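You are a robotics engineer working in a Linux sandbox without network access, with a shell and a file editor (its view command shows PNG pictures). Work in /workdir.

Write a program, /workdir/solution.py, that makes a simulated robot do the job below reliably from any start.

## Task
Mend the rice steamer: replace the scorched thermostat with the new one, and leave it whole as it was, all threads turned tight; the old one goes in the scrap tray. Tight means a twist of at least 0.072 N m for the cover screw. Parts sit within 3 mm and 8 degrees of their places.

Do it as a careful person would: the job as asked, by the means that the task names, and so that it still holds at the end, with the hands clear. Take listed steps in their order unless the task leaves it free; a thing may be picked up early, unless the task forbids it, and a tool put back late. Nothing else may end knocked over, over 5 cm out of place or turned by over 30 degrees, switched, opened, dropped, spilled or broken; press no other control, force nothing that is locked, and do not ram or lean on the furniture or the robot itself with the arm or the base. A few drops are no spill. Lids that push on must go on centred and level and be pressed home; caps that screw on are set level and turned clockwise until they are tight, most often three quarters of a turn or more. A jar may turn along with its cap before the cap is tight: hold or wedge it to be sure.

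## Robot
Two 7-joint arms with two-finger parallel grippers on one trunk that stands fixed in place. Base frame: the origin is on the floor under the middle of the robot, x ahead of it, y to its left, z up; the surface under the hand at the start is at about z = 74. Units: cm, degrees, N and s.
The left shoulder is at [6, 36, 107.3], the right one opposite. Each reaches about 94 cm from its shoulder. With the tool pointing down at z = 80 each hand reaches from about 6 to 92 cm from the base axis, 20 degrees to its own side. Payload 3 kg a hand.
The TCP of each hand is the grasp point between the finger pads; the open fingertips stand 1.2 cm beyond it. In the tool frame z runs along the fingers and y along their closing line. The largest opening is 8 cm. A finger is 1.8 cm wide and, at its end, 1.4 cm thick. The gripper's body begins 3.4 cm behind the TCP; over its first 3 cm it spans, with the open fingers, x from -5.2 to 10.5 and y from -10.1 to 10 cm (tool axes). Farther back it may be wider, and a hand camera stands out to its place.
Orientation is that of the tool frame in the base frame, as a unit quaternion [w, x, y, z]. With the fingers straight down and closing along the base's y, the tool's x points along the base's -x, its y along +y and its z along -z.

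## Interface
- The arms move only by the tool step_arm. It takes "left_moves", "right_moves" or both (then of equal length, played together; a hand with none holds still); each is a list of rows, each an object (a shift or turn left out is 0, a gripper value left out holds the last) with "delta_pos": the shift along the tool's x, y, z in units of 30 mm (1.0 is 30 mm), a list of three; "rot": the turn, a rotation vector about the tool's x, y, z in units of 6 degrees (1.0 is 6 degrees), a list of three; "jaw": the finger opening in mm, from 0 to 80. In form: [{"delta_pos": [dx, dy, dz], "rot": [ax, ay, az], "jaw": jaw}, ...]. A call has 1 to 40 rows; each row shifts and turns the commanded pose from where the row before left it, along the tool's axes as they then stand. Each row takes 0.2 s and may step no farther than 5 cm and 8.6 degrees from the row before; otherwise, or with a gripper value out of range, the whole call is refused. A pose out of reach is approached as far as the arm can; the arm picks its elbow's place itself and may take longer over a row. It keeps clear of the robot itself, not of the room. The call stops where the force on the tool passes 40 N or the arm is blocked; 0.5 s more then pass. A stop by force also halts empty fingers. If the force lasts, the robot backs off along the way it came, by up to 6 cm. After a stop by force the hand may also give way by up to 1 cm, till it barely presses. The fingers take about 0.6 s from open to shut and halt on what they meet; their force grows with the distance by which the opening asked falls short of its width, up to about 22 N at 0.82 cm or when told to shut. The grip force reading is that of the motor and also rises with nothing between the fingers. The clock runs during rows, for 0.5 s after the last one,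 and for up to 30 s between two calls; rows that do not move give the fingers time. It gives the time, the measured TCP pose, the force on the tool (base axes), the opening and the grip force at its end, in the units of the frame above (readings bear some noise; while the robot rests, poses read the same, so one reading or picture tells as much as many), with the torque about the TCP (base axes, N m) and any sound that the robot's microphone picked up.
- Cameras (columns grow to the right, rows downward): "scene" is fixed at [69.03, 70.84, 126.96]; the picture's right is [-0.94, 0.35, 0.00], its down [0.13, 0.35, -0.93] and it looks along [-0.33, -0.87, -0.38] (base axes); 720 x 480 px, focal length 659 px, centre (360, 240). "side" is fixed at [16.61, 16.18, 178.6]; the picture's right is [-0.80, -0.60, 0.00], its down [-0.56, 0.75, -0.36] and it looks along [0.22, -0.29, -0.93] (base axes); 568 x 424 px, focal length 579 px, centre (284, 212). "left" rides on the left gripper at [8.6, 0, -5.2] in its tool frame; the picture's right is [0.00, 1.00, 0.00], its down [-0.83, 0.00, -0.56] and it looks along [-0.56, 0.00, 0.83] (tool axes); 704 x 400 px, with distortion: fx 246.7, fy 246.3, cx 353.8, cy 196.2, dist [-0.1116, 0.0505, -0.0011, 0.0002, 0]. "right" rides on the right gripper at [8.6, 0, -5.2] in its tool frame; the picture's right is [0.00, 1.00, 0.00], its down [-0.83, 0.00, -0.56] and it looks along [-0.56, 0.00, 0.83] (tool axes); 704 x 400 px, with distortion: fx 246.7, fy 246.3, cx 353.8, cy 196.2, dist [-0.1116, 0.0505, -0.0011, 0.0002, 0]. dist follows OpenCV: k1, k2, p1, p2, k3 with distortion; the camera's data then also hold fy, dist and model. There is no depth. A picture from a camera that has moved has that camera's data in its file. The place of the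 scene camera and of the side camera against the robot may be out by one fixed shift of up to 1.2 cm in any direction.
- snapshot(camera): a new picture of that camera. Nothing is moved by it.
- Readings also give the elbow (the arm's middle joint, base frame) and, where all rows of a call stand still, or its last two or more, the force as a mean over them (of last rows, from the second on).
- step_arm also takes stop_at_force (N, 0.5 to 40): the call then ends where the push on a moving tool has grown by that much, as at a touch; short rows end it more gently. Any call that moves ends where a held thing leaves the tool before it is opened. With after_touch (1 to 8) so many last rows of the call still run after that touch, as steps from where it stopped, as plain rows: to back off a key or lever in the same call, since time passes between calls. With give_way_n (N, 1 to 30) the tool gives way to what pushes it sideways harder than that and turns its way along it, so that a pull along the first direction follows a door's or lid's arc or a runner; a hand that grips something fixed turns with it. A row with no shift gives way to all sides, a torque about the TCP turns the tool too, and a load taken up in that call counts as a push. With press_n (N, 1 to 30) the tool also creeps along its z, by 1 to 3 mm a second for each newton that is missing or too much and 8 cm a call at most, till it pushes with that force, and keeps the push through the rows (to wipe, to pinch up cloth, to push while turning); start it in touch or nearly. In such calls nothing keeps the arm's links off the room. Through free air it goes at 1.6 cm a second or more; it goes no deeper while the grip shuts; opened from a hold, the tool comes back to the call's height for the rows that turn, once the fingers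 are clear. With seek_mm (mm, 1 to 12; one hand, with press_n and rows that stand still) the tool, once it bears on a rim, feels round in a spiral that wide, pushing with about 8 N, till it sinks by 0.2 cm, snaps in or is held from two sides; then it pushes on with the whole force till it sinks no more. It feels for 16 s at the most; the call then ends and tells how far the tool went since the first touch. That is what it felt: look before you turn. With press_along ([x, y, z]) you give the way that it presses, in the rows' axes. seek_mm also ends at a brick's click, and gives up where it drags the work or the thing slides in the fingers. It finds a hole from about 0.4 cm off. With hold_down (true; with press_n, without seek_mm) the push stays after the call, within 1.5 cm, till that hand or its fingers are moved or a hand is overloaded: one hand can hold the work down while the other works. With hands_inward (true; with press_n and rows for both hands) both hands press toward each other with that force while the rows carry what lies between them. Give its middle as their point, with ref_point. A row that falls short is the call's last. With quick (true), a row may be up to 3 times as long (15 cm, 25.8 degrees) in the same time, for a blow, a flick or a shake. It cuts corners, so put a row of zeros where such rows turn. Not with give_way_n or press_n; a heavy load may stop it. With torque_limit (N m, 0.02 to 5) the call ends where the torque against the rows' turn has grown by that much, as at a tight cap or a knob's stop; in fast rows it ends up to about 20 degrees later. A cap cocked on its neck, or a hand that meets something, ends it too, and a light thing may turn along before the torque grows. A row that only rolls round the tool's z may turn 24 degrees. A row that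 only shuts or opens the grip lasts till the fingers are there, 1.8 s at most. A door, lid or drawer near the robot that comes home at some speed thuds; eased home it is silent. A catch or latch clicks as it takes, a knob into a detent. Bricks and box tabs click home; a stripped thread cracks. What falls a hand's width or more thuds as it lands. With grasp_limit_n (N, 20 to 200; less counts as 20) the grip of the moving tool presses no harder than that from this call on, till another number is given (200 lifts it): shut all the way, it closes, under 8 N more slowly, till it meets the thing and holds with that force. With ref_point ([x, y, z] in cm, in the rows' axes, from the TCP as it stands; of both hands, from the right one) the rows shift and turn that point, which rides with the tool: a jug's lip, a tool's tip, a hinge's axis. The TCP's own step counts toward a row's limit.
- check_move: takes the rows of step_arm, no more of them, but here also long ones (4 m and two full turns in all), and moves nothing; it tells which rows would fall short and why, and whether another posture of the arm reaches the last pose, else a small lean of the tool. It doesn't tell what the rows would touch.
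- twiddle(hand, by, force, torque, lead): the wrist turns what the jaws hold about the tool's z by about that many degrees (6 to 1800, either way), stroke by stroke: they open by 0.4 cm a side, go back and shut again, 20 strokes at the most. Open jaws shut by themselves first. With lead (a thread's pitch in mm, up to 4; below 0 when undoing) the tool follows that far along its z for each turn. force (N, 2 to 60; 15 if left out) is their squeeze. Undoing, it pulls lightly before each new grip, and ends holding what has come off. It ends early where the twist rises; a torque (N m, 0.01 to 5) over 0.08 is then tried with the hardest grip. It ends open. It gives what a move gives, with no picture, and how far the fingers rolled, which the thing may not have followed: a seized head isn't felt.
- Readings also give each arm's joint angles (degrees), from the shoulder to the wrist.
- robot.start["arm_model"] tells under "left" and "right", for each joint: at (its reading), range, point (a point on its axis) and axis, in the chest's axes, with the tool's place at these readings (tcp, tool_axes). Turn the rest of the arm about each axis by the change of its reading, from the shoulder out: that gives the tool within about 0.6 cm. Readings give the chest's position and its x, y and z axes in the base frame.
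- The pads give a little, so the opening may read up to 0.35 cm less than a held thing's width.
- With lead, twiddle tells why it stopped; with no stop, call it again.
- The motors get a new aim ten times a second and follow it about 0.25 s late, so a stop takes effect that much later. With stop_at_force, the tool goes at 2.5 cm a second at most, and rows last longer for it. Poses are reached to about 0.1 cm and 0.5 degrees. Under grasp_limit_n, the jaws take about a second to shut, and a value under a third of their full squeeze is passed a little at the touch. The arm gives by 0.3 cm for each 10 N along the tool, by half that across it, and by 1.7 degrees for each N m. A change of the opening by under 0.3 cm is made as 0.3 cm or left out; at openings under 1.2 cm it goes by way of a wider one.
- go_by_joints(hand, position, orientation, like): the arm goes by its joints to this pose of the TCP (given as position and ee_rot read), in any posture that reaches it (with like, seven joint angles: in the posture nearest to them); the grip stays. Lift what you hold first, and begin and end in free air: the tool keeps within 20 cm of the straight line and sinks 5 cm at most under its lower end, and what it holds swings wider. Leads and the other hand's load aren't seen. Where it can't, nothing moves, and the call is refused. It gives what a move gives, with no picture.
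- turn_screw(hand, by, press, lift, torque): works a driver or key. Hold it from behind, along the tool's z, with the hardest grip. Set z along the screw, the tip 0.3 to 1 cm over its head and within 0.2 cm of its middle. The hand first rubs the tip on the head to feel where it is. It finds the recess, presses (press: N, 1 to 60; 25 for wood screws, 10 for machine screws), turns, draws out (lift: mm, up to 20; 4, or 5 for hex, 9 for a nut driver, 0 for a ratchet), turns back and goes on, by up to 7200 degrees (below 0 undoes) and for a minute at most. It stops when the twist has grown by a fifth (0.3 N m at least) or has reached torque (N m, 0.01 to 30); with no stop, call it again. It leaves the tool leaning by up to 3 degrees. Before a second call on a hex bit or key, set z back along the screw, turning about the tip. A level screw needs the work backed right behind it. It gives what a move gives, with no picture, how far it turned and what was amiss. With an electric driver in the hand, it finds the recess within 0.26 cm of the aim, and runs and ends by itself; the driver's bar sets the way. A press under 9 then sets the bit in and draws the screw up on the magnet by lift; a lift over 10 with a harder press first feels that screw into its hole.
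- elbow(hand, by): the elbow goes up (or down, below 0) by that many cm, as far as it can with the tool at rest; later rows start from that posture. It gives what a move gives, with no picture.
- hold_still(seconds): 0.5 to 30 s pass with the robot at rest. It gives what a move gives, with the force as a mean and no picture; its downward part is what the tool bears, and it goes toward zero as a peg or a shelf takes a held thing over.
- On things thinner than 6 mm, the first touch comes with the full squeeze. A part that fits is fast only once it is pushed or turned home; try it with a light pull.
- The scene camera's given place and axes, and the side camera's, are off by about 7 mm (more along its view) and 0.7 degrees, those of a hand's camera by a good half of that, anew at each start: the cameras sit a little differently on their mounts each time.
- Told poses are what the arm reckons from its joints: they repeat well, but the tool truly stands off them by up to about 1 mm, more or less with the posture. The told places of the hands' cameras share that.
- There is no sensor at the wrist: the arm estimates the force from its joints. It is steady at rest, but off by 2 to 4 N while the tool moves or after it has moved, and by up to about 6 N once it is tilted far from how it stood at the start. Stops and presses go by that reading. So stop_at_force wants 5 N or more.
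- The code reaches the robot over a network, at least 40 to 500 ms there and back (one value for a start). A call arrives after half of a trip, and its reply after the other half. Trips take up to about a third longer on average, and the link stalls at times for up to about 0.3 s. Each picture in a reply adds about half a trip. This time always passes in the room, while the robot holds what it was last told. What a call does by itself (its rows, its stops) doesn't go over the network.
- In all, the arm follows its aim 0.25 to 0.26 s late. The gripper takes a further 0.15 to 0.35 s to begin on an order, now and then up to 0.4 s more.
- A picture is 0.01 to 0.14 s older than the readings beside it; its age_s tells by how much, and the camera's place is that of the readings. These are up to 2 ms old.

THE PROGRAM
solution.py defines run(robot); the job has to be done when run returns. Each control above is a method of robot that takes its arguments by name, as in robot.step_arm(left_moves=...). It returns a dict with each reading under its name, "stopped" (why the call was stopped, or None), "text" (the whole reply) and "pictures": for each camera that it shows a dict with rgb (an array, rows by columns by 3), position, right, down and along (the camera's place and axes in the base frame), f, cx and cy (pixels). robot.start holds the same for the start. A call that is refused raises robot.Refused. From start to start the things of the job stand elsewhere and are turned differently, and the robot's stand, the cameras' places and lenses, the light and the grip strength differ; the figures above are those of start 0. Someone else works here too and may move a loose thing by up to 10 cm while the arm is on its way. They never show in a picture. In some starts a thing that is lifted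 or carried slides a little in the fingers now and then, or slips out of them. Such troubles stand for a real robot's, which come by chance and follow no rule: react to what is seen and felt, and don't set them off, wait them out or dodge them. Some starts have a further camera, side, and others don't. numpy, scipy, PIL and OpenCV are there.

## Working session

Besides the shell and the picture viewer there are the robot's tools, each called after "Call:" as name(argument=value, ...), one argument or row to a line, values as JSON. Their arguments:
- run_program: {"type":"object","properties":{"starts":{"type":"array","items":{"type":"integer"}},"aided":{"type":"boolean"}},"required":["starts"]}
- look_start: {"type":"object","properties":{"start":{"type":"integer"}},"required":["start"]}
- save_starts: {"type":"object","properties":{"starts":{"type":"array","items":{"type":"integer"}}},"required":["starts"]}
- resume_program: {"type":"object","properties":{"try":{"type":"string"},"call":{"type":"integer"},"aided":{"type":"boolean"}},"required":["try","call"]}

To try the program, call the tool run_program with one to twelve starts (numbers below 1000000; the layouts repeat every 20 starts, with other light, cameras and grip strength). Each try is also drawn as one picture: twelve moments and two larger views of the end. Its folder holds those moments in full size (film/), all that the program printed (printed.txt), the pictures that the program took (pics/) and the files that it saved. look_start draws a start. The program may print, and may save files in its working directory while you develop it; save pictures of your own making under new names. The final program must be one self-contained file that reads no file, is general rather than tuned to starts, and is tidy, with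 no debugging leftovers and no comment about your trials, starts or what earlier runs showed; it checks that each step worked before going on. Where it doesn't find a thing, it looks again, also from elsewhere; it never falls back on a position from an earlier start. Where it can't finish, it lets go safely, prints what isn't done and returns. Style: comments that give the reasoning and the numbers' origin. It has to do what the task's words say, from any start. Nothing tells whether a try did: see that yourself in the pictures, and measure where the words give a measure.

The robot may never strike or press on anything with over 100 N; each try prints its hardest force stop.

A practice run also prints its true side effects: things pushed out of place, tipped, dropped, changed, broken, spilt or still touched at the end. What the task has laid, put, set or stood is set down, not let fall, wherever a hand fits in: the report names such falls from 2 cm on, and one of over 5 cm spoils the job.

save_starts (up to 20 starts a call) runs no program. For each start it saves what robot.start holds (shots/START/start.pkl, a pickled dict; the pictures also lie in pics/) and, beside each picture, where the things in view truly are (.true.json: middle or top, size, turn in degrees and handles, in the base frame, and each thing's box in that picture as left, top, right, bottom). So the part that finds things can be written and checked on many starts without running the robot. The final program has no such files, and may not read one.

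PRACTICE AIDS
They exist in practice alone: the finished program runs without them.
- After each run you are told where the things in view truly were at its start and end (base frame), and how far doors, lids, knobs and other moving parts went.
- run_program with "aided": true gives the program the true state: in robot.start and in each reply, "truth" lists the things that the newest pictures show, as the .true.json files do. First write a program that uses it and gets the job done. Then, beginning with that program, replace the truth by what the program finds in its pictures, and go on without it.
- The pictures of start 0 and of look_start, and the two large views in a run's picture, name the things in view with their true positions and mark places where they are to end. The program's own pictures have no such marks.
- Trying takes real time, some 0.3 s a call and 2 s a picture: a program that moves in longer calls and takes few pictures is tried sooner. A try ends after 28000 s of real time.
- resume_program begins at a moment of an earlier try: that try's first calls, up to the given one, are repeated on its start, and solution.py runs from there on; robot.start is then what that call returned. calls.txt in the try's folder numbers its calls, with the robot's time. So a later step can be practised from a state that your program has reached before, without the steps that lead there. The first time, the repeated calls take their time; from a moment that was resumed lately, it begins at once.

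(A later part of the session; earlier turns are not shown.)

```bash
cd /workdir && cut -c1-190 runs/024_start7/log.txt | head -75 | tail -50; echo; cut -c1-200 runs/024_start2/log.txt | grep -v "calibrate" | tail -75
```

```text
   40    FIT survey/calibrate [57.89 13.51 14.9 ] y-0.0 l0.0 q 0.90 d [0. 0. 0.] [ 0.   0.  -0.1] [ 0.17 -0.12  0.28 -0.18  0.27  0.07]
   45     l survey/calibrate/travel n13 [58.15 13.59 26.97] y0.0 F [ 2.2 -1.6  1.5] Tz 0.08 gap 7.97 J7 23.8   
   48     l survey/travel n10 [60.92 33.49 28.05] y-0.2 F [ 0.8 -0.5  0.3] Tz 0.14 gap 7.97 J7 1.5   
   48    LOOK v009_l_calibrate_spot drift 0.043
   48   SPOT cover rest [60.24 36.95  0.  ] y-0.1 l0.0 moved 6.36 [0.06, 0.06, 0.06, 0.06, 0.05, 0.06, 0.06, 0.97, 0.83, 0.32, 0.84, 0.33, 0.31] 0.6s 
   48 STEP calibrate ['right'] floors 75.13000000000001 75.2
   50     l make_way/park/travel n8 [49.96 43.99 28.07] y-0.1 F [ 1.1 -0.2 -1.4] Tz 0.12 gap 7.97 J7 -8.4   
   53     r survey/calibrate/jaws n2 [ 50.08 -35.96  27.81] y-0.2 F [-0.5 -0.8  0.7] Tz 0.03 gap 0.0 J7 0.6   
   57     r calibrate/hover/travel n17 [57.81 13.58 23.17] y0.2 F [ 0.5 -1.2 -0.9] Tz 0.04 gap 0.0 J7 49.3   
   57    LOOK v010_r_calibrate_spot drift 0.044
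   57   SPOT cover [57.86 13.62 14.9 ] y0.3 l0.1 moved 0.12 [0.95] 0.1s bottom [57.8, 13.5, 90.7] y-90.0 t0
   64     r survey/calibrate/touch n43 [57.81 13.6  17.51] y-0.3 F [1.7 0.2 1.7] Tz 0.21 gap 0.0 J7 50.4   STOP stopped in row 31 (right hand): the force on the tool changed by as much as wa
   66     r survey/calibrate/travel n6 [57.91 13.6  22.  ] y0.1 F [-0.1  0.  -0.5] Tz -0.1 gap 7.97 J7 49.4   
   66    LOOK v011_r_calibrate_calibrate drift 0.026
   68     r survey/calibrate/travel n10 [64.39 17.39 27.01] y-60.0 F [0.4 1.  2. ] Tz 0.12 gap 7.97 J7 103.2   
   68 PRINT Trying again: the right hand was stopped on its way.
   70     r survey/calibrate/jaws n2 [64.39 17.37 27.04] y-60.0 F [0.4 0.5 0.5] Tz 0.09 gap 0.0 J7 103.2   
   73     r calibrate/hover/travel n10 [57.86 13.6  23.17] y-0.2 F [ 1.  -0.7 -1.6] Tz 0.03 gap 0.0 J7 49.0   
   73    LOOK v012_r_calibrate_spot drift 0.028
   73   SPOT cover [57.88 13.63 14.99] y0.3 l0.1 moved 0.10 [0.95] 0.2s bottom [57.8, 13.5, 90.7] y-90.0 t0
   80     r survey/calibrate/touch n43 [57.79 13.6  17.6 ] y0.3 F [-1.   0.8  1.3] Tz 0.19 gap 0.0 J7 49.1   STOP stopped in row 30 (right hand): the force on the tool changed by as much as 
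   82     r survey/calibrate/travel n6 [57.86 13.62 22.02] y-0.2 F [ 0.7 -0.2 -2.5] Tz -0.02 gap 7.99 J7 48.9   
   82    LOOK v013_r_calibrate_calibrate drift 0.063
   85     r survey/calibrate/travel n10 [64.34 17.4  26.91] y-59.8 F [-0.2  1.2  1.8] Tz 0.11 gap 7.99 J7 102.8   
   85 PRINT Trying again: the right hand was stopped on its way.
   87     r survey/calibrate/jaws n2 [64.33 17.38 26.94] y-59.8 F [0.3 0.9 0.3] Tz 0.1 gap 0.0 J7 102.8   
   90     r calibrate/hover/travel n10 [57.9  13.59 23.14] y-0.1 F [-0.1 -1.3  2.1] Tz -0.06 gap 0.0 J7 47.7   
   90    LOOK v014_r_calibrate_spot drift 0.014
   90   SPOT cover [57.88 13.62 14.98] y0.3 l0.1 moved 0.01 [0.95] 0.2s bottom [57.8, 13.5, 90.7] y-90.0 t0
   97     r survey/calibrate/touch n43 [57.89 13.56 17.58] y-0.1 F [0.3 0.6 2.5] Tz 0.14 gap 0.0 J7 47.9   STOP stopped in row 30 (right hand): the force on the tool changed by as much as wa
   99     r survey/calibrate/travel n6 [57.86 13.66 22.  ] y-0.1 F [ 0.7  0.  -1.5] Tz -0.04 gap 7.97 J7 47.9   
   99    LOOK v015_r_calibrate_calibrate drift 0.048
  102     r survey/calibrate/travel n10 [64.38 17.41 26.98] y-59.7 F [-0.9  1.1  0.8] Tz -0.02 gap 7.97 J7 102.2   
  102 PRINT Trying again: the right hand was stopped on its way.
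  103     r survey/calibrate/jaws n2 [64.34 17.35 27.03] y-59.7 F [-0.3  0.3  1.6] Tz 0.03 gap 0.0 J7 102.1   
  106     r calibrate/hover/travel n10 [57.89 13.61 23.07] y0.1 F [ 0.4 -0.9 -0.8] Tz 0.08 gap 0.0 J7 46.9   
  106    LOOK v016_r_calibrate_spot drift 0.040
  106   SPOT cover [57.87 13.64 14.99] y0.3 l0.1 moved 0.02 [0.96] 0.2s bottom [57.8, 13.5, 90.7] y-90.0 t0
  110     r survey/calibrate/touch n43 [57.9  13.59 21.  ] y0.1 F [ 1.2 -1.5  0.2] Tz 0.02 gap 0.0 J7 47.0   STOP stopped in row 12 (right hand): the force on the tool changed by as much as 
  112     r survey/calibrate/travel n6 [57.83 13.61 22.01] y0.2 F [ 2.1  0.6 -0.3] Tz -0.02 gap 7.97 J7 46.6   
  112    LOOK v017_r_calibrate_calibrate drift 0.039
  114     r survey/calibrate/travel n10 [63.73 16.94 26.44] y-60.5 F [ 0.3 -0.6  1. ] Tz 0.06 gap 7.97 J7 103.0   
  114 PRINT Trying again: the right hand was stopped on its way.
  118     r survey/travel n15 [43.02 -6.02 34.92] y-0.0 F [2.7 1.2 2.7] Tz 0.11 gap 7.97 J7 31.4   
  118    LOOK v018_r_calibrate_spot drift 0.057
  118   SPOT cover [57.73 13.6  11.73] y-0.6 l0.4 moved 10.81 [0.18, 0.13, 0.16, 0.15, 0.19, 0.17, 0.17, 0.17, 0.16, 0.17, 0.16, 0.15, 0.15, 0.5, 0.76, 0.48, 0.48, 0.45, 0.72] 2.6s bottom [5
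  118 STEP calibrate ['left'] floors 75.13000000000001 78.49000000000001
  124     r make_way/park/travel n12 [ 50.05 -36.04  27.95] y0.3 F [ 1.4  0.4 -0.2] Tz 0.1 gap 7.97 J7 3.8   
  126     l survey/calibrate/jaws n2 [49.94 43.99 28.08] y-0.1 F [-0.2 -0.4 -0.1] Tz 0.07 gap 0.0 J7 -8.3   
  129     l calibrate/hover/travel n12 [57.73 13.53 23.05] y-0.1 F [-1.1  0.7  0.4] Tz 0.03 gap 0.0 J7 24.8   

    0 STEP survey [] floors 75.2 75.2
    2     l survey/park/travel n9 [50.02 43.95 27.97] y0.2 F [-1.   1.3 -0.2] Tz -0.04 gap 8.01 J7 -8.3   
    5     r survey/travel n10 [43.01 -5.98 35.03] y-0.0 F [ 0.3  2.  -1.5] Tz 0.0 gap 8.01 J7 30.5   
    5    LOOK v001_r_survey_spot drift 0.062
    5   SPOT cover [47.97 13.58 15.87] y-0.2 l0.2 moved 9.53 [0.19, 0.16, 0.19, 0.18, 0.17, 0.19, 0.19, 0.18, 0.16, 0.18, 0.18, 0.18, 0.17, 0.98, 0.87, 0.92, 0.89, 0.89, 0.9] 2.2s bottom [47.8, 13.5, 
   10     r make_way/park/travel n12 [ 49.93 -36.03  27.92] y-0.0 F [-1.   2.2 -2. ] Tz -0.14 gap 8.01 J7 0.9   
   15   SPOT cover [47.87 13.29 15.11] y0.4 l0.6 moved 0.82 [0.95] 0.1s bottom [47.8, 13.5, 90.7] y-90.0 t0
   44     l survey/travel n10 [50.77 33.61 27.96] y-0.2 F [-1.8 -1.1 -1. ] Tz -0.09 gap 8.01 J7 2.1   
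   44   SPOT cover rest [50.18 37.04  0.  ] y-0.2 l0.0 moved 6.37 [0.04, 0.03, 0.04, 0.04, 0.04, 0.03, 0.04, 0.93, 0.75, 0.78, 0.28, 0.61, 0.27] 0.6s 
   47     l make_way/park/travel n8 [50.01 44.01 28.  ] y0.0 F [-1.3  0.1  0.1] Tz -0.14 gap 8.01 J7 -7.8   
   53   SPOT cover [47.63 13.69 15.81] y-0.1 l0.6 moved 0.93 [0.97] 0.2s bottom [47.8, 13.5, 90.7] y-90.0 t0
   82     r survey/travel n10 [50.93 -6.35 28.03] y-0.0 F [ 0.9  1.6 -2.8] Tz -0.01 gap 7.98 J7 27.5   
   82   SPOT screwdriver [31.77  0.36  0.77] y-90.7 l7.0 moved 14.71 [0.24, 0.15, 0.28, 0.2, 0.22, 0.19, 0.17, 0.9, 0.9, 0.9, 0.67, 0.32, 0.26] 1.1s driver [31.8, 5.0, 76.8] y-90.0 t0
   82   SPOT scrap tray [ 37.92 -11.84   0.  ] y-90.0 l0.0 moved 8.87 [0.0, 0.0, 0.0, 0.0, 0.0, 0.0, 0.0, 1.0, 1.0, 0.46, 0.46, 0.59, 0.46] 0.6s scrap  [37.8, -12.0, 76.6] y-90.0 t0
   82   SPOT new thermostat [57.27 -5.07  0.  ] y0.0 l0.0 moved 12.47 [0.09, 0.08, 0.1, 0.09, 0.11, 0.98, 0.34, 0.09, 0.06, 0.26, 0.26] 0.3s new th [57.2, -5.2, 77.1] y92.0 t0
   82 STEP undo [array([0. , 7.6, 0. ])] floors 75.07000000000001 75.10000000000001
   87     r fetch_driver/pick/jaws n2 [50.93 -6.35 28.02] y-0.0 F [ 0.9  1.8 -2.9] Tz 0.0 gap 2.6 J7 27.5   
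   91     r pick/hover/travel n18 [31.68  2.1   6.97] y89.3 F [ 1.1  2.  -1.9] Tz 0.0 gap 2.6 J7 -28.1   
   91    LOOK v020_r_undo_spot drift 0.151
   91   SPOT screwdriver [31.77  0.35  0.75] y-90.8 l7.0 moved 0.01 [0.78, 0.7, 0.24, 0.16, 0.27, 0.12, 0.11] 0.7s driver [31.8, 5.0, 76.8] y-90.0 t0
   94     r lift/grasp/move n3 [31.83  1.87  3.91] y89.4 F [ 0.  -0.1 -0.6] Tz -0.03 gap 2.6 J7 -22.8   
   95     r grasp/settle/move n3 [31.78  1.81  3.9 ] y89.4 F [ 0.3  0.8 -0.3] Tz -0.12 gap 2.6 J7 -22.8   
   97     r lift/grasp/move n8 [31.76  2.09  1.42] y88.9 F [-0.5  1.2 -1. ] Tz 0.07 gap 2.6 J7 -20.2   
   98     r grasp/settle/move n3 [31.82  2.18  1.41] y89.4 F [-0.2  1.  -0.9] Tz -0.02 gap 2.6 J7 -20.6   
  100     r lift/grasp/jaws n2 [31.82  2.18  1.42] y89.4 F [-0.4  0.9 -0.9] Tz -0.02 gap 0.52 J7 -20.6   
  101     r fetch_driver/pick/lift n5 [31.81  2.12  2.13] y89.4 F [ 0.2  1.3 -4.2] Tz -0.26 gap 0.52 J7 -21.0   
  103     r pick/lift/move n5 [31.88  2.19  4.49] y89.3 F [ 0.6  0.3 -3.9] Tz -0.15 gap 0.52 J7 -23.7   
  106     r fetch_driver/hand_over/travel n14 [45.    0.11 31.  ] y90.1 F [ 0.8  0.7 -1.2] Tz 0.14 gap 0.52 J7 -101.8   
  110     l fetch_driver/hand_over/travel n14 [44.96  9.62 40.06] y-0.2 F [-1.3  0.1 -1.1] Tz 0.06 gap 4.99 J7 -4.0   
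  110    LOOK v021_l_undo_hand_over drift 0.046
  110    FIT begin_screw/fetch_driver/hand_over [45.15 -0.24 30.79] y-90.3 l44.3 q 0.82 d [ 0.39 -0.15 -0.1 ] [-0.96  0.56  0.35] 
  113     l hand_over/grasp/move n4 [45.17  5.89 36.14] y0.7 F [-0.1  1.1 -0.4] Tz 0.04 gap 4.99 J7 -7.3   
  114     l grasp/settle/move n3 [45.25  5.85 36.12] y0.2 F [-0.8  0.7 -0.8] Tz 0.04 gap 4.99 J7 -7.4   
  116     l hand_over/grasp/move n7 [45.15  4.07 34.37] y0.8 F [ 0.1  1.  -0.4] Tz -0.02 gap 4.99 J7 -8.5   
  118     l grasp/settle/move n3 [45.16  4.08 34.37] y0.2 F [ 0.8  1.2 -0.7] Tz -0.08 gap 4.99 J7 -9.1   
  119     l hand_over/grasp/jaws n2 [45.17  4.08 34.37] y0.2 F [ 0.7  1.2 -0.7] Tz -0.12 gap 3.09 J7 -9.2   
  121     r hand_over/release/jaws n2 [44.99  0.11 31.  ] y90.1 F [ 1.4 -0.6 -2.4] Tz 0.04 gap 2.63 J7 -101.7   
  123     r hand_over/release/move n7 [44.95 -5.57 36.65] y90.0 F [ 1.6  1.6 -0.2] Tz 0.03 gap 2.63 J7 -97.3   
  126     r hand_over/park/travel n13 [ 49.98 -35.99  27.95] y90.0 F [ 0.9  1.3 -2. ] Tz -0.08 gap 2.63 J7 -91.3   
  129     l begin_screw/gauge_driver/travel n11 [47.84 27.67 27.06] y0.1 F [-1.3 -0.1  0.8] Tz -0.02 gap 3.09 J7 10.0   
  129    LOOK v022_l_undo_gauge_driver drift 0.035
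  129    FIT undo/begin_screw/gauge_driver [47.85 27.69 27.2 ] y-179.9 l1.8 q 0.78 d [ 0.01  0.04 -0.12] [-1.43 -1.09 -0.  ] 
  129    LOOK v023_l_undo_spot drift 0.040
  129   SPOT cover [47.82 13.55 14.87] y0.0 l0.1 moved 0.13 [0.94] 0.2s bottom [47.8, 13.5, 90.7] y-90.0 t0
  131     l begin_screw/gauge_driver/travel n7 [47.73 19.37 23.76] y0.1 F [-1.2  0.4 -0.5] Tz -0.03 gap 3.09 J7 20.1   
  134     l begin_screw/gauge_driver/touch n13 [47.77 19.37 22.04] y0.1 F [ 0.1 -0.3  1.3] Tz 0.07 gap 3.09 J7 20.4   STOP stopped in row 12 (left hand): the force on the tool changed by as much as wa
  134    FIT undo/begin_screw/gauge_driver [47.77 27.9  19.94] y49.5 l88.7 q 0.62 d [ 0.   -0.2  -0.02] [-0.   -0.15  0.23] 
  135     l begin_screw/gauge_driver/move n3 [47.78 19.45 23.26] y0.1 F [-1.2  0.  -0.1] Tz -0.01 gap 3.09 J7 19.5   
  136     l begin_screw/gauge_driver/move n3 [47.97 20.84 23.43] y0.1 F [-1.   0.1  0.7] Tz -0.04 gap 3.09 J7 18.3   
  136 Traceback (most recent call last):
  File "solution.py", line 1119, in run
    try: _run(robot)
         ~~~~^^^^^^^
  File "solution.py", line 1048, in run
    persist(*steps[0][1:])
    ~~~~~~~^^^^^^^^^^^^^^^
  File "solution.py", line 1115, in persist
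    return _persist(step, *args)
  File "solution.py", line 583, in persist
    return step(*args)
  File "solution.py", line 873, in undo
    self.begin_screw(screw, -1)
    ~~~~~~~~~~~~~~~~^^^^^^^^^^^
  File "solution.py", line 867, in begin_screw
    self.left.play(self.left.roll_rows(self.left.roll_room()[sense < 0]) + STILL,
                   ~~~~~~~~~~~~~~~~~~~^^^^^^^^^^^^^^^^^^^^^^^^^^^^^^^^^^
  File "solution.py", line 460, in roll_rows
    n = int(np.ceil(abs(angle) / pace))
TypeError: only length-1 arrays can be converted to Python scalars

  136 END elbow 0.99
```

```bash
cd /workdir && ls && cat build.sh && wc -l src/*.py && cat src/head.py src/see.py
```

```text
build.sh
dev
pics
runs
shots
solution.py
src
start0
#!/bin/sh
cd /workdir && cat src/head.py src/see.py src/things.py src/arm.py src/job.py > solution.py
for f in "$@"; do cat dev/$f.py >> solution.py; done
python3 -m py_compile solution.py && rm -rf __pycache__ && wc -l solution.py
  151 src/arm.py
   82 src/head.py
  500 src/job.py
  226 src/see.py
   94 src/things.py
 1053 total
"""Mends the rice steamer: swaps its scorched thermostat for the new one.

The steamer stands upside down on a wooden board. Under its screwed cover lie, from the top, a
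switch lever, a spring and the thermostat. Everything is located with the two hand cameras, and
heights are confirmed by touch.

Poses are 4 x 4 matrices in the base frame (cm, degrees), but z counts from the top of the board.
"""
from collections import namedtuple

import cv2
import numpy as np
from numpy.linalg import inv, norm
from scipy.spatial.transform import Rotation


class Trouble(Exception):
    """The job cannot go on."""


class Mishap(Trouble):
    """A step went wrong in a way that starting it again may cure."""


# ---------------------------------------------------------------- geometry
UP = np.array([0.0, 0.0, 1.0])
DOWN = np.diag([-1.0, 1.0, -1.0])  # fingers straight down, closing along y


def turn(axis, degrees):
    return Rotation.from_euler(axis, degrees, degrees=True).as_matrix()


def rotvec(R):
    return Rotation.from_matrix(R).as_rotvec(degrees=True)


def rotmat(v):
    return Rotation.from_rotvec(v, degrees=True).as_matrix()


def wrap(degrees):
    return (degrees + 180.0) % 360.0 - 180.0


def heading(v):
    return np.degrees(np.arctan2(v[1], v[0]))


def at(p, z):
    return np.array([p[0], p[1], z])


def down(yaw):
    return turn("z", yaw) @ DOWN


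def pose(p=(0, 0, 0), R=np.eye(3)):
    return np.vstack([np.column_stack([R, p]), [0, 0, 0, 1]])


def nudge(d):
    return pose(d[:3], rotmat(d[3:]))


def raised(T, height):
    return pose(height * UP) @ T


def spins(T, step):
    """T turned about its own z in steps, all the way round."""
    return [T @ pose(R=turn("z", yaw)) for yaw in range(0, 360, step)]


def near(A, B, distance, angle):
    return norm(A[:3, 3] - B[:3, 3]) < distance and norm(rotvec(A[:3, :3].T @ B[:3, :3])) < angle


def carry(T, points):
    return np.asarray(points, float) @ T[:3, :3].T + T[:3, 3]


# ---------------------------------------------------------------- seeing
# A thing's shape is a list of convex pieces. Each piece is a cloud of points and a tint: the way in
# which its colour differs from what surrounds it. A pose is found by pulling the pieces'
# outlines onto edges of that tint. Tints are ratios of colours, so light and cast drop out.
DARK = np.array([-1.0, -1.0, -1.0]) / 3
YELLOW = np.array([0.0, 1.5, -1.5])
GREEN = np.array([-1.0, 1.0, 0.0])
LEAF = np.array([-1.0, 0.5, -0.5])  # green against grey, whether lit or in shade
STREAK = np.zeros(3)  # a thin line, dark in some lights and glinting in others
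UNSEEN = None  # a piece that only hides others

Piece = namedtuple("Piece", "cloud tint hides weight", defaults=(False, 1.0))


def drum(radius, heights, x=0.0, y=0.0, sides=48):
    a = np.arange(sides) * 2 * np.pi / sides
    rings = np.broadcast_arrays(np.atleast_1d(radius), np.atleast_1d(heights))
    return np.vstack([np.column_stack([x + r * np.cos(a), y + r * np.sin(a), np.full(sides, z)])
                      for r, z in zip(*rings)])


def block(xs, ys, zs):
    return np.array([[x, y, z] for x in xs for y in ys for z in zs], float)


def moved(shape, T):
    return [piece._replace(cloud=carry(T, piece.cloud)) for piece in shape]


class View:
    """A hand camera's picture. `seat` is the camera's told pose in the tool frame, and `mount`
    the shift and turn from there to its true one."""

    def __init__(self, picture, tool, seat, mount, gap):
        self.rgb = cv2.GaussianBlur(picture["rgb"].astype(np.float32), (0, 0), 0.7)
        self.tool, self.seat, self.mount = tool, seat, mount
        self.focal = np.array([picture["f"], picture.get("fy", picture["f"])])
        self.centre = np.array([picture["cx"], picture["cy"]])
        self.lens = picture.get("dist", np.zeros(5))
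        self.clear = np.zeros(self.rgb.shape[:2], np.uint8)
        self.clear[3:-3, 3:-3] = 1
        for part in self.own_hand(gap):
            self.blank(self.clear, carry(tool, part))

    @staticmethod
    def own_hand(gap):
        """The gripper's body, fingertips and finger links, with a millimetre or two to spare."""
        yield block((-3.2, 3.2), np.linspace(-10, 10, 9), (-3.9,))
        for side in (-1, 1):
            yield block((-1.05, 1.05), side * (gap / 2 + np.array([-0.05, 1.55])), (1.3, -1.3))
            yield np.vstack([block((-1.05, 1.05), side * (gap / 2 + np.array([0.4, 1.6])), (-0.6,)),
                             block((-1.5, 1.5), side * (gap / 2 + np.array([0.3, 3.8])), (-4.2,))])

    def camera(self, mount=None):
        mount = self.mount if mount is None else mount
        return self.tool @ pose(self.seat[:3, 3] + mount[:3], rotmat(mount[3:]) @ self.seat[:3, :3])

    def flat(self, points, mount=None):
        """Where the points would lie in a picture without distortion, at unit focal length."""
        local = carry(inv(self.camera(mount)), points)
        return local[..., :2] / np.maximum(local[..., 2:], 0.1)

    def pixels(self, points, mount=None):
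        x, y = np.moveaxis(np.clip(self.flat(points, mount), -5, 5), -1, 0)
        k1, k2, p1, p2, k3 = self.lens
        r2 = x * x + y * y
        swell = 1 + r2 * (k1 + r2 * (k2 + r2 * k3))
        bent = [x * swell + 2 * p1 * x * y + p2 * (r2 + 2 * x * x),
                y * swell + 2 * p2 * x * y + p1 * (r2 + 2 * y * y)]
        return self.centre + self.focal * np.stack(bent, -1)

    def blank(self, mask, cloud):
        cv2.fillConvexPoly(mask, cv2.convexHull(np.round(self.pixels(cloud)).astype(np.int32)), 0)

    def hide(self, shape, T):
        """Leaves out the part of the picture that a held thing fills."""
        for piece in shape:
            self.blank(self.clear, carry(T, piece.cloud))
        self.clear = cv2.erode(self.clear, np.ones((5, 5), np.uint8))

    @staticmethod
    def sample(image, uv, mode=cv2.INTER_LINEAR):
        uv = np.clip(uv, -9, 9999).astype(np.float32)
        return cv2.remap(image, uv[..., 0], uv[..., 1], mode)

    def from_above(self, middle, half, cell):
        """The level square round `middle` as a map (rows along y): colours, and where it is in view."""
        steps = np.arange(-half, half + cell / 2, cell)
        grid = middle + np.stack([*np.meshgrid(steps, steps), np.zeros((len(steps),) * 2)], -1)
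        uv = self.pixels(grid)
        return grid, self.sample(self.rgb, uv), self.sample(self.clear, uv, cv2.INTER_NEAREST) > 0

    def outline(self, piece, T):
        """Points, about 3 px apart, on the piece's outline in this picture, and its outward normals."""
        cloud = carry(T, piece.cloud)
        flat = self.flat(cloud).astype(np.float32)
        ring = cv2.convexHull(flat, returnPoints=False)[:, 0]
        ring = np.append(ring, ring[0]) if len(ring) > 2 else ring
        run = np.append(0, np.cumsum(norm(np.diff(flat[ring], axis=0), axis=1))) * self.focal[0]
        count = int(np.clip(run[-1] / 3, 8, 300))
        marks = (np.arange(count) + 0.5) * run[-1] / count
        points, ahead = (np.column_stack([np.interp(marks + lead, run, c) for c in piece.cloud[ring].T])
                         for lead in (0, 0.2))
        along = self.pixels(carry(T, ahead)) - self.pixels(carry(T, points)) + 1e-9
        return points, along[:, ::-1] * [1, -1] / norm(along, axis=1, keepdims=True)

    def edges(self, shape, T, reach):
        """For each outline point in view: the best edge within `reach` px along its normal."""
        eye = self.camera()[:3, 3]
        far = [norm(carry(T, piece.cloud.mean(0)) - eye) for piece in shape]
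        rows = []
        for piece, own in zip(shape, far):
            if piece.tint is UNSEEN:
                continue
            points, normals = self.outline(piece, T)
            mask = self.clear.copy()
            for other, distance in zip(shape, far):
                if other.hides and distance < own:
                    self.blank(mask, carry(T, other.cloud))
            seen = self.sample(mask, self.pixels(carry(T, points))[None], cv2.INTER_NEAREST)[0] > 0
            rows.append(np.column_stack([points, normals, np.tile([*piece.tint, piece.weight], (len(points), 1))])[seen])
        points, normals, tints, weights = np.split(np.vstack(rows), [3, 5, 8], axis=1)
        if not len(points):
            return points, normals, normals, weights[:, 0], weights[:, 0]
        uv = self.pixels(carry(T, points))
        steps = np.arange(-np.ceil(reach) - 3, np.ceil(reach) + 3.1, 0.5)
        across = uv[:, None] + steps[:, None] * normals[:, None]
        profile = sum(self.sample(self.rgb, across + k * normals[:, None, ::-1] * [1, -1]) for k in (-1, 0, 1)) / 3
        profile /= profile.mean(1, keepdims=True) + 10  # the 10 keeps grain in the dark from counting
        fall = np.einsum("nkc,nc->nk", profile[:, 4:-6] - profile[:, 6:-4], tints)
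        ridge = np.abs((profile[:, :-10] + profile[:, 10:]) / 2 - profile[:, 5:-5]).mean(2)
        answer = np.where(tints.any(1, keepdims=True), fall, ridge)
        steps, inner = steps[6:-6], answer[:, 1:-1]
        peaks = np.where((inner >= answer[:, :-2]) & (inner >= answer[:, 2:]), np.maximum(inner, 0), 0)
        best = np.argmax(peaks * np.exp(-(steps / reach) ** 2), axis=1)
        index = np.arange(len(best))
        before, top, after = (answer[index, best + k] for k in range(3))
        offset = steps[best] + np.clip(0.25 * (after - before) / (2 * top - before - after + 1e-9), -0.25, 0.25)
        # Grain makes edges of 0.02 or so; from 0.08 on an edge counts in full.
        trust = np.clip((peaks[index, best] - 0.02) / 0.06, 0, 1)
        return points, normals, uv + offset[:, None] * normals, trust, weights[:, 0]


def fit(views, shape, T, give, reach=8.0, mount_give=np.zeros(6)):
    """Refines the pose T. `give` is how far it may be off along and about its own axes (cm, degrees).
    Returns the pose, the share of the outline that lies on edges, and the camera mount."""
    give, mount = np.append(give, mount_give).astype(float), views[0].mount
    free = give > 0
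    x = np.zeros(free.sum())

    def state(x):
        d = np.zeros(12)
        d[free] = x * give[free]
        return T @ nudge(d[:6]), mount + d[6:]

    def misses(x):
        now, seat = state(x)
        return np.concatenate([np.sum((view.pixels(carry(now, points), seat) - uv) * normals, axis=1)
                               for view, (points, normals, uv, _, _) in zip(views, found)])

    for span in np.geomspace(reach, 2.0, 6):
        found = [view.edges(shape, state(x)[0], span) for view in views]
        trust, weight = (np.concatenate([f[k] for f in found]) for k in (3, 4))
        if len(trust) < 12:
            return T, 0.0, mount
        for _ in range(3):
            miss = misses(x)
            slope = np.column_stack([(misses(x + 0.01 * e) - miss) / 0.01 for e in np.eye(len(x))])
            pull = slope.T * trust * weight / (1 + (3 * miss / span) ** 2)
            x = x - np.linalg.solve(pull @ slope + np.eye(len(x)), pull @ miss + x)
        for view in views:
            view.mount = state(x)[1]
    now, mount = state(x)
    # What is hidden doesn't count against a pose, unless that is over half of the outline.
    whole = sum(len(view.outline(piece, now)[0]) * piece.weight
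                for view in views for piece in shape if piece.tint is not UNSEEN)
    return now, np.sum(weight * trust * (np.abs(misses(x)) < 1.2)) / max(weight.sum(), whole / 2), mount


def search(view, shape, T, radius, yaws, count=6):
    """Rough poses within `radius` of T, best first. A sketch of the shape, as the camera would
    see it at each yaw, is laid over a map of the picture's local contrasts."""
    cloud = np.vstack([piece.cloud for piece in shape]) @ T[:3, :3].T
    size = norm(cloud[:, :2], axis=1).max() + 2.5
    cell, level = max(0.12, size / 50), np.median(cloud[:, 2])
    n, m = int(size / cell), int(radius / cell)
    middle = T[:3, 3] + level * UP
    grid, colours, seen = view.from_above(middle, (n + m) * cell, cell)

    logs, known = np.log(colours + 10), seen[..., None].astype(np.float32)
    logs -= 0.7 * logs.mean(2, keepdims=True)  # shade changes brightness far more than hue
    around = cv2.GaussianBlur(np.dstack([logs * known, known]), (0, 0), 0.9 / cell)
    field = (logs - around[..., :3] / (around[..., 3:] + 1e-6)) * known
    sight = middle - view.camera()[:3, 3]
    scores = []
    for yaw in yaws:
        sketch = np.zeros((2 * n + 1, 2 * n + 1, 3), np.float32)
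        for piece in shape:
            if piece.tint is not UNSEEN:
                points = piece.cloud @ (turn("z", yaw) @ T[:3, :3]).T - level * UP
                shadow = (points - points[:, 2:] * sight / sight[2])[:, :2] / cell + n
                hull = cv2.convexHull(np.round(8 * shadow).astype(np.int32))
                sketch += cv2.fillConvexPoly(np.zeros_like(sketch), hull, piece.tint.tolist(), shift=3)
        near = cv2.GaussianBlur(np.abs(sketch).sum(2), (0, 0), 0.5 / cell)
        clutter = cv2.matchTemplate((field ** 2).sum(2), near / near.sum(), cv2.TM_CCORR)
        scores.append(cv2.matchTemplate(field, sketch, cv2.TM_CCORR) / np.sqrt(clutter + 0.003))
    scores, away = np.array(scores), grid[n:-n, n:-n] - middle
    scores[:, norm(away, axis=2) > radius] = -np.inf
    poses = []
    for _ in range(count):
        k, i, j = np.unravel_index(np.argmax(scores), scores.shape)
        poses.append(pose(T[:3, 3] + away[i, j], turn("z", yaws[k]) @ T[:3, :3]))
        alike = np.abs(wrap(np.array(yaws) - yaws[k])) < 25
        scores[alike[:, None, None] & (norm(away - away[i, j], axis=2) < 1.5)] = -np.inf
    return poses


def refit(view, shape, T, give, good=0.6):
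    """Like fit, but starts afresh from either side while the outline is poorly met."""
    give = np.array(give, float)
    best = fit([view], shape, T, give)
    for d in [s * g for g in np.diag(give)[give > 0] for s in (0.7, -0.7)]:
        if best[1] >= good:
            break
        best = max(best, fit([view], shape, T @ nudge(d), give), key=lambda result: result[1])
    return best[:2]
```

```bash
cd /workdir && cat src/things.py src/arm.py
```

```text
# ---------------------------------------------------------------- the things
# Sizes were taken off pictures. Each thing has its own axes, with z up as it rests.
def rounded(half_x, half_y, corner, heights):
    return np.vstack([drum(corner, heights, x * (half_x - corner), y * (half_y - corner), 16)
                      for x in (-1, 1) for y in (-1, 1)])


def barrel(stations, radii, squareness=2.0):
    """A body along x whose cross-section is a circle, or a rounded square."""
    a = np.arange(32) * np.pi / 16
    section = np.column_stack([np.cos(a), np.sin(a)])
    section /= norm(section, squareness, axis=1, keepdims=True)
    return np.vstack([np.column_stack([np.full(32, x), r * section]) for x, r in zip(stations, radii)])


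# Open steamer: origin in the middle of its rim, the lever's pivot post toward -x. The pieces are
# the rim, the heating plate, the screw posts with their holes, and the guide pins.
RIM = 14.6
SCREWS = np.array([[0.0, 7.6, 0.0], [0.0, -7.6, 0.0]])
STEAMER = [Piece(drum(8.78, 0.0, sides=96), DARK),
           Piece(drum(9.22, 0.0, sides=96), -DARK, False, 0.3),
           Piece(drum(6.62, -4.1, sides=96), -DARK, False, 0.3),
           *(Piece(drum(0.65, 0.0, x, y), -DARK, False, 3.0) for x, y, _ in SCREWS),
           *(Piece(drum(0.22, 0.0, x, y), DARK, False, 2.0) for x, y, _ in SCREWS),
           *(Piece(drum(0.5, -0.05, -s, s), -DARK, False, 2.0) for s in (5.4, -5.4))]

# Cover: origin in the middle of its top face. Disc, knob, vent slots and feet.
KNOB = 1.5
COVER = [Piece(drum(9.2, (0.0, -0.3), sides=96), DARK),
         Piece(drum(2.05, (0.0, KNOB)), UNSEEN, True),
         *(Piece(block((3.0, 4.9), (0.0,), (0.0,)) @ turn("z", a), STREAK) for a in range(0, 360, 15)),
         *(Piece(drum((0.8, 0.78), (0.0, 1.32), s * x, s * y), DARK, True, 0.5)
           for x, y in ((-7.2, 2.02), (-6.22, -4.2)) for s in (1, -1))]

# Lever: origin in the middle of its underside, the hole for the thermostat's stem toward +x.
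LEVER = [Piece(rounded(4.71, 0.9, 0.4, (0.0, 0.23)), YELLOW),
         Piece(block((-2.25, 1.4), (-0.27, 0.27), (0.2, 1.2)), UNSEEN, True),
         *(Piece(drum(0.26, 0.1, x), -YELLOW, False, 2.0) for x in (-3.68, 3.3))]

# Thermostats and spring: origin in the middle of the underside. The new thermostat mirrors what
# is round it, but for its flat top, which is greyer than wood, and its green collar.
STEM = Piece(drum(0.28, (2.2, 3.9)), UNSEEN, True)
NEW = [Piece(drum(1.9, 1.8), -1.3 * YELLOW, False, 0.5), Piece(drum(0.97, (1.8, 2.1)), LEAF, True), STEM]
OLD = [Piece(drum(1.9, (0.8, 1.8)), DARK), Piece(drum(0.97, (1.8, 2.1)), GREEN, True, 0.5), STEM]
SPRING = [Piece(drum(1.2, (0.0, 1.2)), UNSEEN)]

# Driver: origin at the tip, which points along +x. Butt, grip, collar, shaft and blackened tip.
DRIVER = [Piece(barrel((-9.7, -9.5, -9.15, -8.75), (0.35, 1.05, 1.5, 1.62), 2.8), YELLOW, True),
          Piece(barrel((-8.75, -7.4, -6.5, -5.52), (1.62, 1.66, 1.57, 1.28), 2.8), DARK, True),
          Piece(barrel((-5.52, -4.6, -4.45), (1.28, 1.33, 1.2), 2.8), YELLOW, True),
          Piece(barrel((-4.45, -1.57), (0.28, 0.28)), UNSEEN, True),
          Piece(barrel((-1.57, -0.43, 0.0), (0.28, 0.28, 0.08)), DARK, True, 2.0)]

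# The scrap tray, and the two battens that keep the cover's captive screws off the board.
TRAY = [Piece(rounded(6.5, 5.5, 1.2, (0.0, 2.8)), -GREEN)]
BATTENS = [Piece(block((-5.5, 5.5), (y - 0.45, y + 0.45), (0.0, 0.9)), 2 * DARK) for y in (-5.5, 5.5)]

# What a hand must keep clear of, in the steamer's axes: its body, switch panel and handles.
BULK = [drum(9.3, 1.8), block((-11.4, -8.0), (-3.6, 3.6), (0.0,)), block((-2.8, 2.8), (-11.3, 11.3), (-9.0,))]

# A grip: the tool's pose in the thing's axes, the steps in which it may be turned about the
# thing's z, the opening on the way in, the thing's width, and the opening to ask for.
# Fingertips reach 1.2 cm past the TCP; the heights keep them just off what lies below.
Grip = namedtuple("Grip", "tool step jaw width ask", defaults=(0.0,))
ROUND = 15
BY_KNOB = Grip(pose((0, 0, 1.4), DOWN), ROUND, 5.6, 3.93)
BY_RIB = Grip(pose((-0.2, 0, 1.55), DOWN), 180, 1.6, 0.53)
BY_COILS = Grip(pose((0, 0, 1.37), DOWN), ROUND, 3.2, 2.36, 1.9)
BY_BODY = Grip(pose((0, 0, 2.2), DOWN), ROUND, 4.8, 3.68)
BY_SHAFT = Grip(pose((-1.85, 0, 0.44), turn("x", 180)), 360, 2.6, 0.53)
BY_HANDLE = Grip(pose((-7.5, 0, 0), turn("x", -90) @ turn("y", 90)), 360, 5.0, 3.1)


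class Thing:
    """Something on the board, and the pose T in which it was last seen.

    period: the turn after which it looks the same. sure: the share of its outline that must lie
    on edges for it to count as found. rest: how it lies on the board. seat: its pose in the
    steamer."""

    def __init__(self, name, shape, period, sure, grip=None, rest=pose(), seat=None):
        self.name, self.shape, self.period, self.sure = name, shape, period, sure
        self.grip, self.rest, self.seat = grip, rest, seat
        self.T = None

    @property
    def p(self):
        return self.T[:3, 3]

    @property
    def cloud(self):
        return np.vstack([piece.cloud for piece in self.shape])


# ---------------------------------------------------------------- moving
SAFE = 22.0  # TCP height at which fingers and small loads pass over the steamer
HIGH = 27.0  # the same with the driver hanging from the hand
STILL = [{}, {}]  # the arm follows 0.25 s late and creeps a little longer


class Arm:
    def __init__(self, robot, side):
        self.robot, self.side, self.reply = robot, side, robot.start
        model = robot.start["arm_model"][side]
        self.wrist_range = np.array(model["range"][6], float) + [12, -12]
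        self.wrist_sense = np.sign(np.dot(model["axis"][6], model["tool_axes"][2]))
        self.shoulder = np.array(model["point"][0][:2])
        self.floor = 75.2  # the table at about 74 and the board on it; a touch refines this
        self.seat = inv(self.T) @ self.lens_pose(robot.start["pictures"][side])
        self.mount = np.zeros(6)
        self.load = self.hold = self.held_by = None  # the held thing, its pose in the tool, the grip

    def read(self, name):
        return np.array(self.reply[f"{self.side}_{name}"], float)

    @property
    def T(self):
        R = Rotation.from_quat(np.roll(self.read("ee_rot"), -1)).as_matrix()
        return pose(self.read("position") - self.floor * UP, R)

    @property
    def p(self):
        return self.T[:3, 3]

    @property
    def yaw(self):
        return heading(-self.T[:3, 0])

    @property
    def gap(self):
        return float(self.read("opening"))

    def lens_pose(self, picture):
        axes = np.column_stack([picture[k] for k in ("right", "down", "along")])
        return pose(picture["position"] - self.floor * UP, axes)

    def look(self):
        picture = self.robot.snapshot(camera=self.side)["pictures"][self.side]
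        return View(picture, self.lens_pose(picture) @ inv(self.seat), self.seat, self.mount, self.gap)

    def roll_room(self, target=None):
        """How far the wrist can roll about the tool's z, here or over a target: (least, most)."""
        room = np.sort((self.wrist_range - self.read("joint angles")[6]) * self.wrist_sense)
        if target is not None:
            room -= heading(target[:2] - self.shoulder) - heading(self.p[:2] - self.shoulder)
        return room

    @staticmethod
    def roll_rows(angle, pace=22.0):
        n = int(np.ceil(abs(angle) / pace))
        return [{"rot": [0, 0, angle / n / 6]} for _ in range(n)]

    @staticmethod
    def line_rows(A, B, pace=4.0):
        shift, spin = B[:3, 3] - A[:3, 3], rotvec(A[:3, :3].T @ B[:3, :3])
        n = int(max(norm(shift) / pace, norm(spin) / 8.0)) + 1
        return [{"delta_pos": (shift @ A[:3, :3] @ rotmat(spin * k / n) / n / 3).tolist(),
                 "rot": (spin / n / 6).tolist()} for k in range(n)]

    def play(self, rows, **options):
        """Runs the rows, and returns why they were stopped, if they were."""
        for i in range(0, len(rows), 40):
            self.reply = self.robot.step_arm(**{self.side + "_moves": rows[i:i + 40]}, **options)
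            if self.load and self.gap < self.held_by.width - 0.3:
                raise Mishap(f"the {self.unload().name} slipped out of the fingers")
            if self.reply["stopped"]:
                break
        return self.reply["stopped"]

    def go(self, rows, goal, **options):
        if self.play(rows + STILL, **options) or not near(self.T, goal, 0.8, 4.0):
            raise Mishap(f"the {self.side} hand was stopped on its way")

    def move(self, goal, pace=4.0, **options):
        self.go(self.line_rows(self.T, goal, pace), goal, **options)

    def settle(self, goal, tries=2):
        """Takes out the millimetre by which a move misses its end."""
        for _ in range(tries):
            if not near(self.T, goal, 0.04, 0.35):
                self.move(goal)

    def travel(self, goal, jaw=None, height=SAFE):
        """Up, round by the way for which the wrist has room, across and down."""
        start, end = self.T, goal[:3, 3]
        rel = start[:3, :3].T @ goal[:3, :3]
        roll = heading([rel[0, 0] + rel[1, 1], rel[1, 0] - rel[0, 1]])
        least, most = self.roll_room(end)
        roll = min((roll, roll - 360, roll + 360), key=lambda r: max(least - r, r - most, 0) + abs(r) / 1e3)
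        if abs(roll) < 20 and norm((end - self.p)[:2]) < 2.0:
            height = max(self.p[2], end[2])
        top, over = (raised(T, max(height - T[2, 3], 0)) for T in (start, goal))
        rows = self.line_rows(start, top)
        if abs(roll) >= 20:
            rows += self.roll_rows(roll)
            top = top @ pose(R=turn("z", roll))
        rows += self.line_rows(top, over) + self.line_rows(over, goal)
        if jaw is not None:
            rows[0]["jaw"] = 10.0 * jaw
        self.go(rows, goal)

    def park(self):
        """Out to the arm's own side. Nearer to the trunk, the elbow would meet the wall behind."""
        goal = pose((50, 44 if self.side == "left" else -36, 28), down(self.yaw))
        if not near(self.T, goal, 2.0, 5.0):
            self.travel(goal, height=HIGH)

    def touch(self, goal):
        """Creeps toward the goal at 1 cm/s. True if it met something on the way."""
        return bool(self.play(self.line_rows(self.T, goal, 0.2), stop_at_force=5.0))

    def jaws(self, width):
        self.play([{"jaw": 10.0 * width}, {}])

    def grasp(self, thing, grip, goal):
        """Goes in along the fingers to the goal, and takes hold."""
        start = self.T
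        try:
            self.move(goal @ pose(-2.5 * UP), stop_at_force=12.0)
            self.settle(goal @ pose(-2.5 * UP), 1)
            self.move(goal, 0.5, stop_at_force=8.0)
            self.settle(goal, 1)
            self.jaws(grip.ask)
            if abs(self.gap - grip.width) > 0.25:
                raise Mishap(f"the fingers did not close on the {thing.name}")
        except Mishap:
            self.jaws(grip.jaw)
            self.move(start, 2.0)
            raise
        # The pads centre the thing between them; along the other axes any miss stays.
        miss = carry(inv(self.T), goal[:3, 3]) * [1, 0, 1]
        self.load, self.hold, self.held_by = thing, pose(miss) @ inv(goal) @ thing.T, grip

    def unload(self):
        thing, self.load = self.load, None
        thing.T = self.T @ self.hold
        return thing

    def release(self, back):
        """Opens and draws back along the fingers."""
        self.unload()
        self.jaws(self.held_by.jaw)
        self.move(self.T @ pose(-back * UP), 2.0)
```

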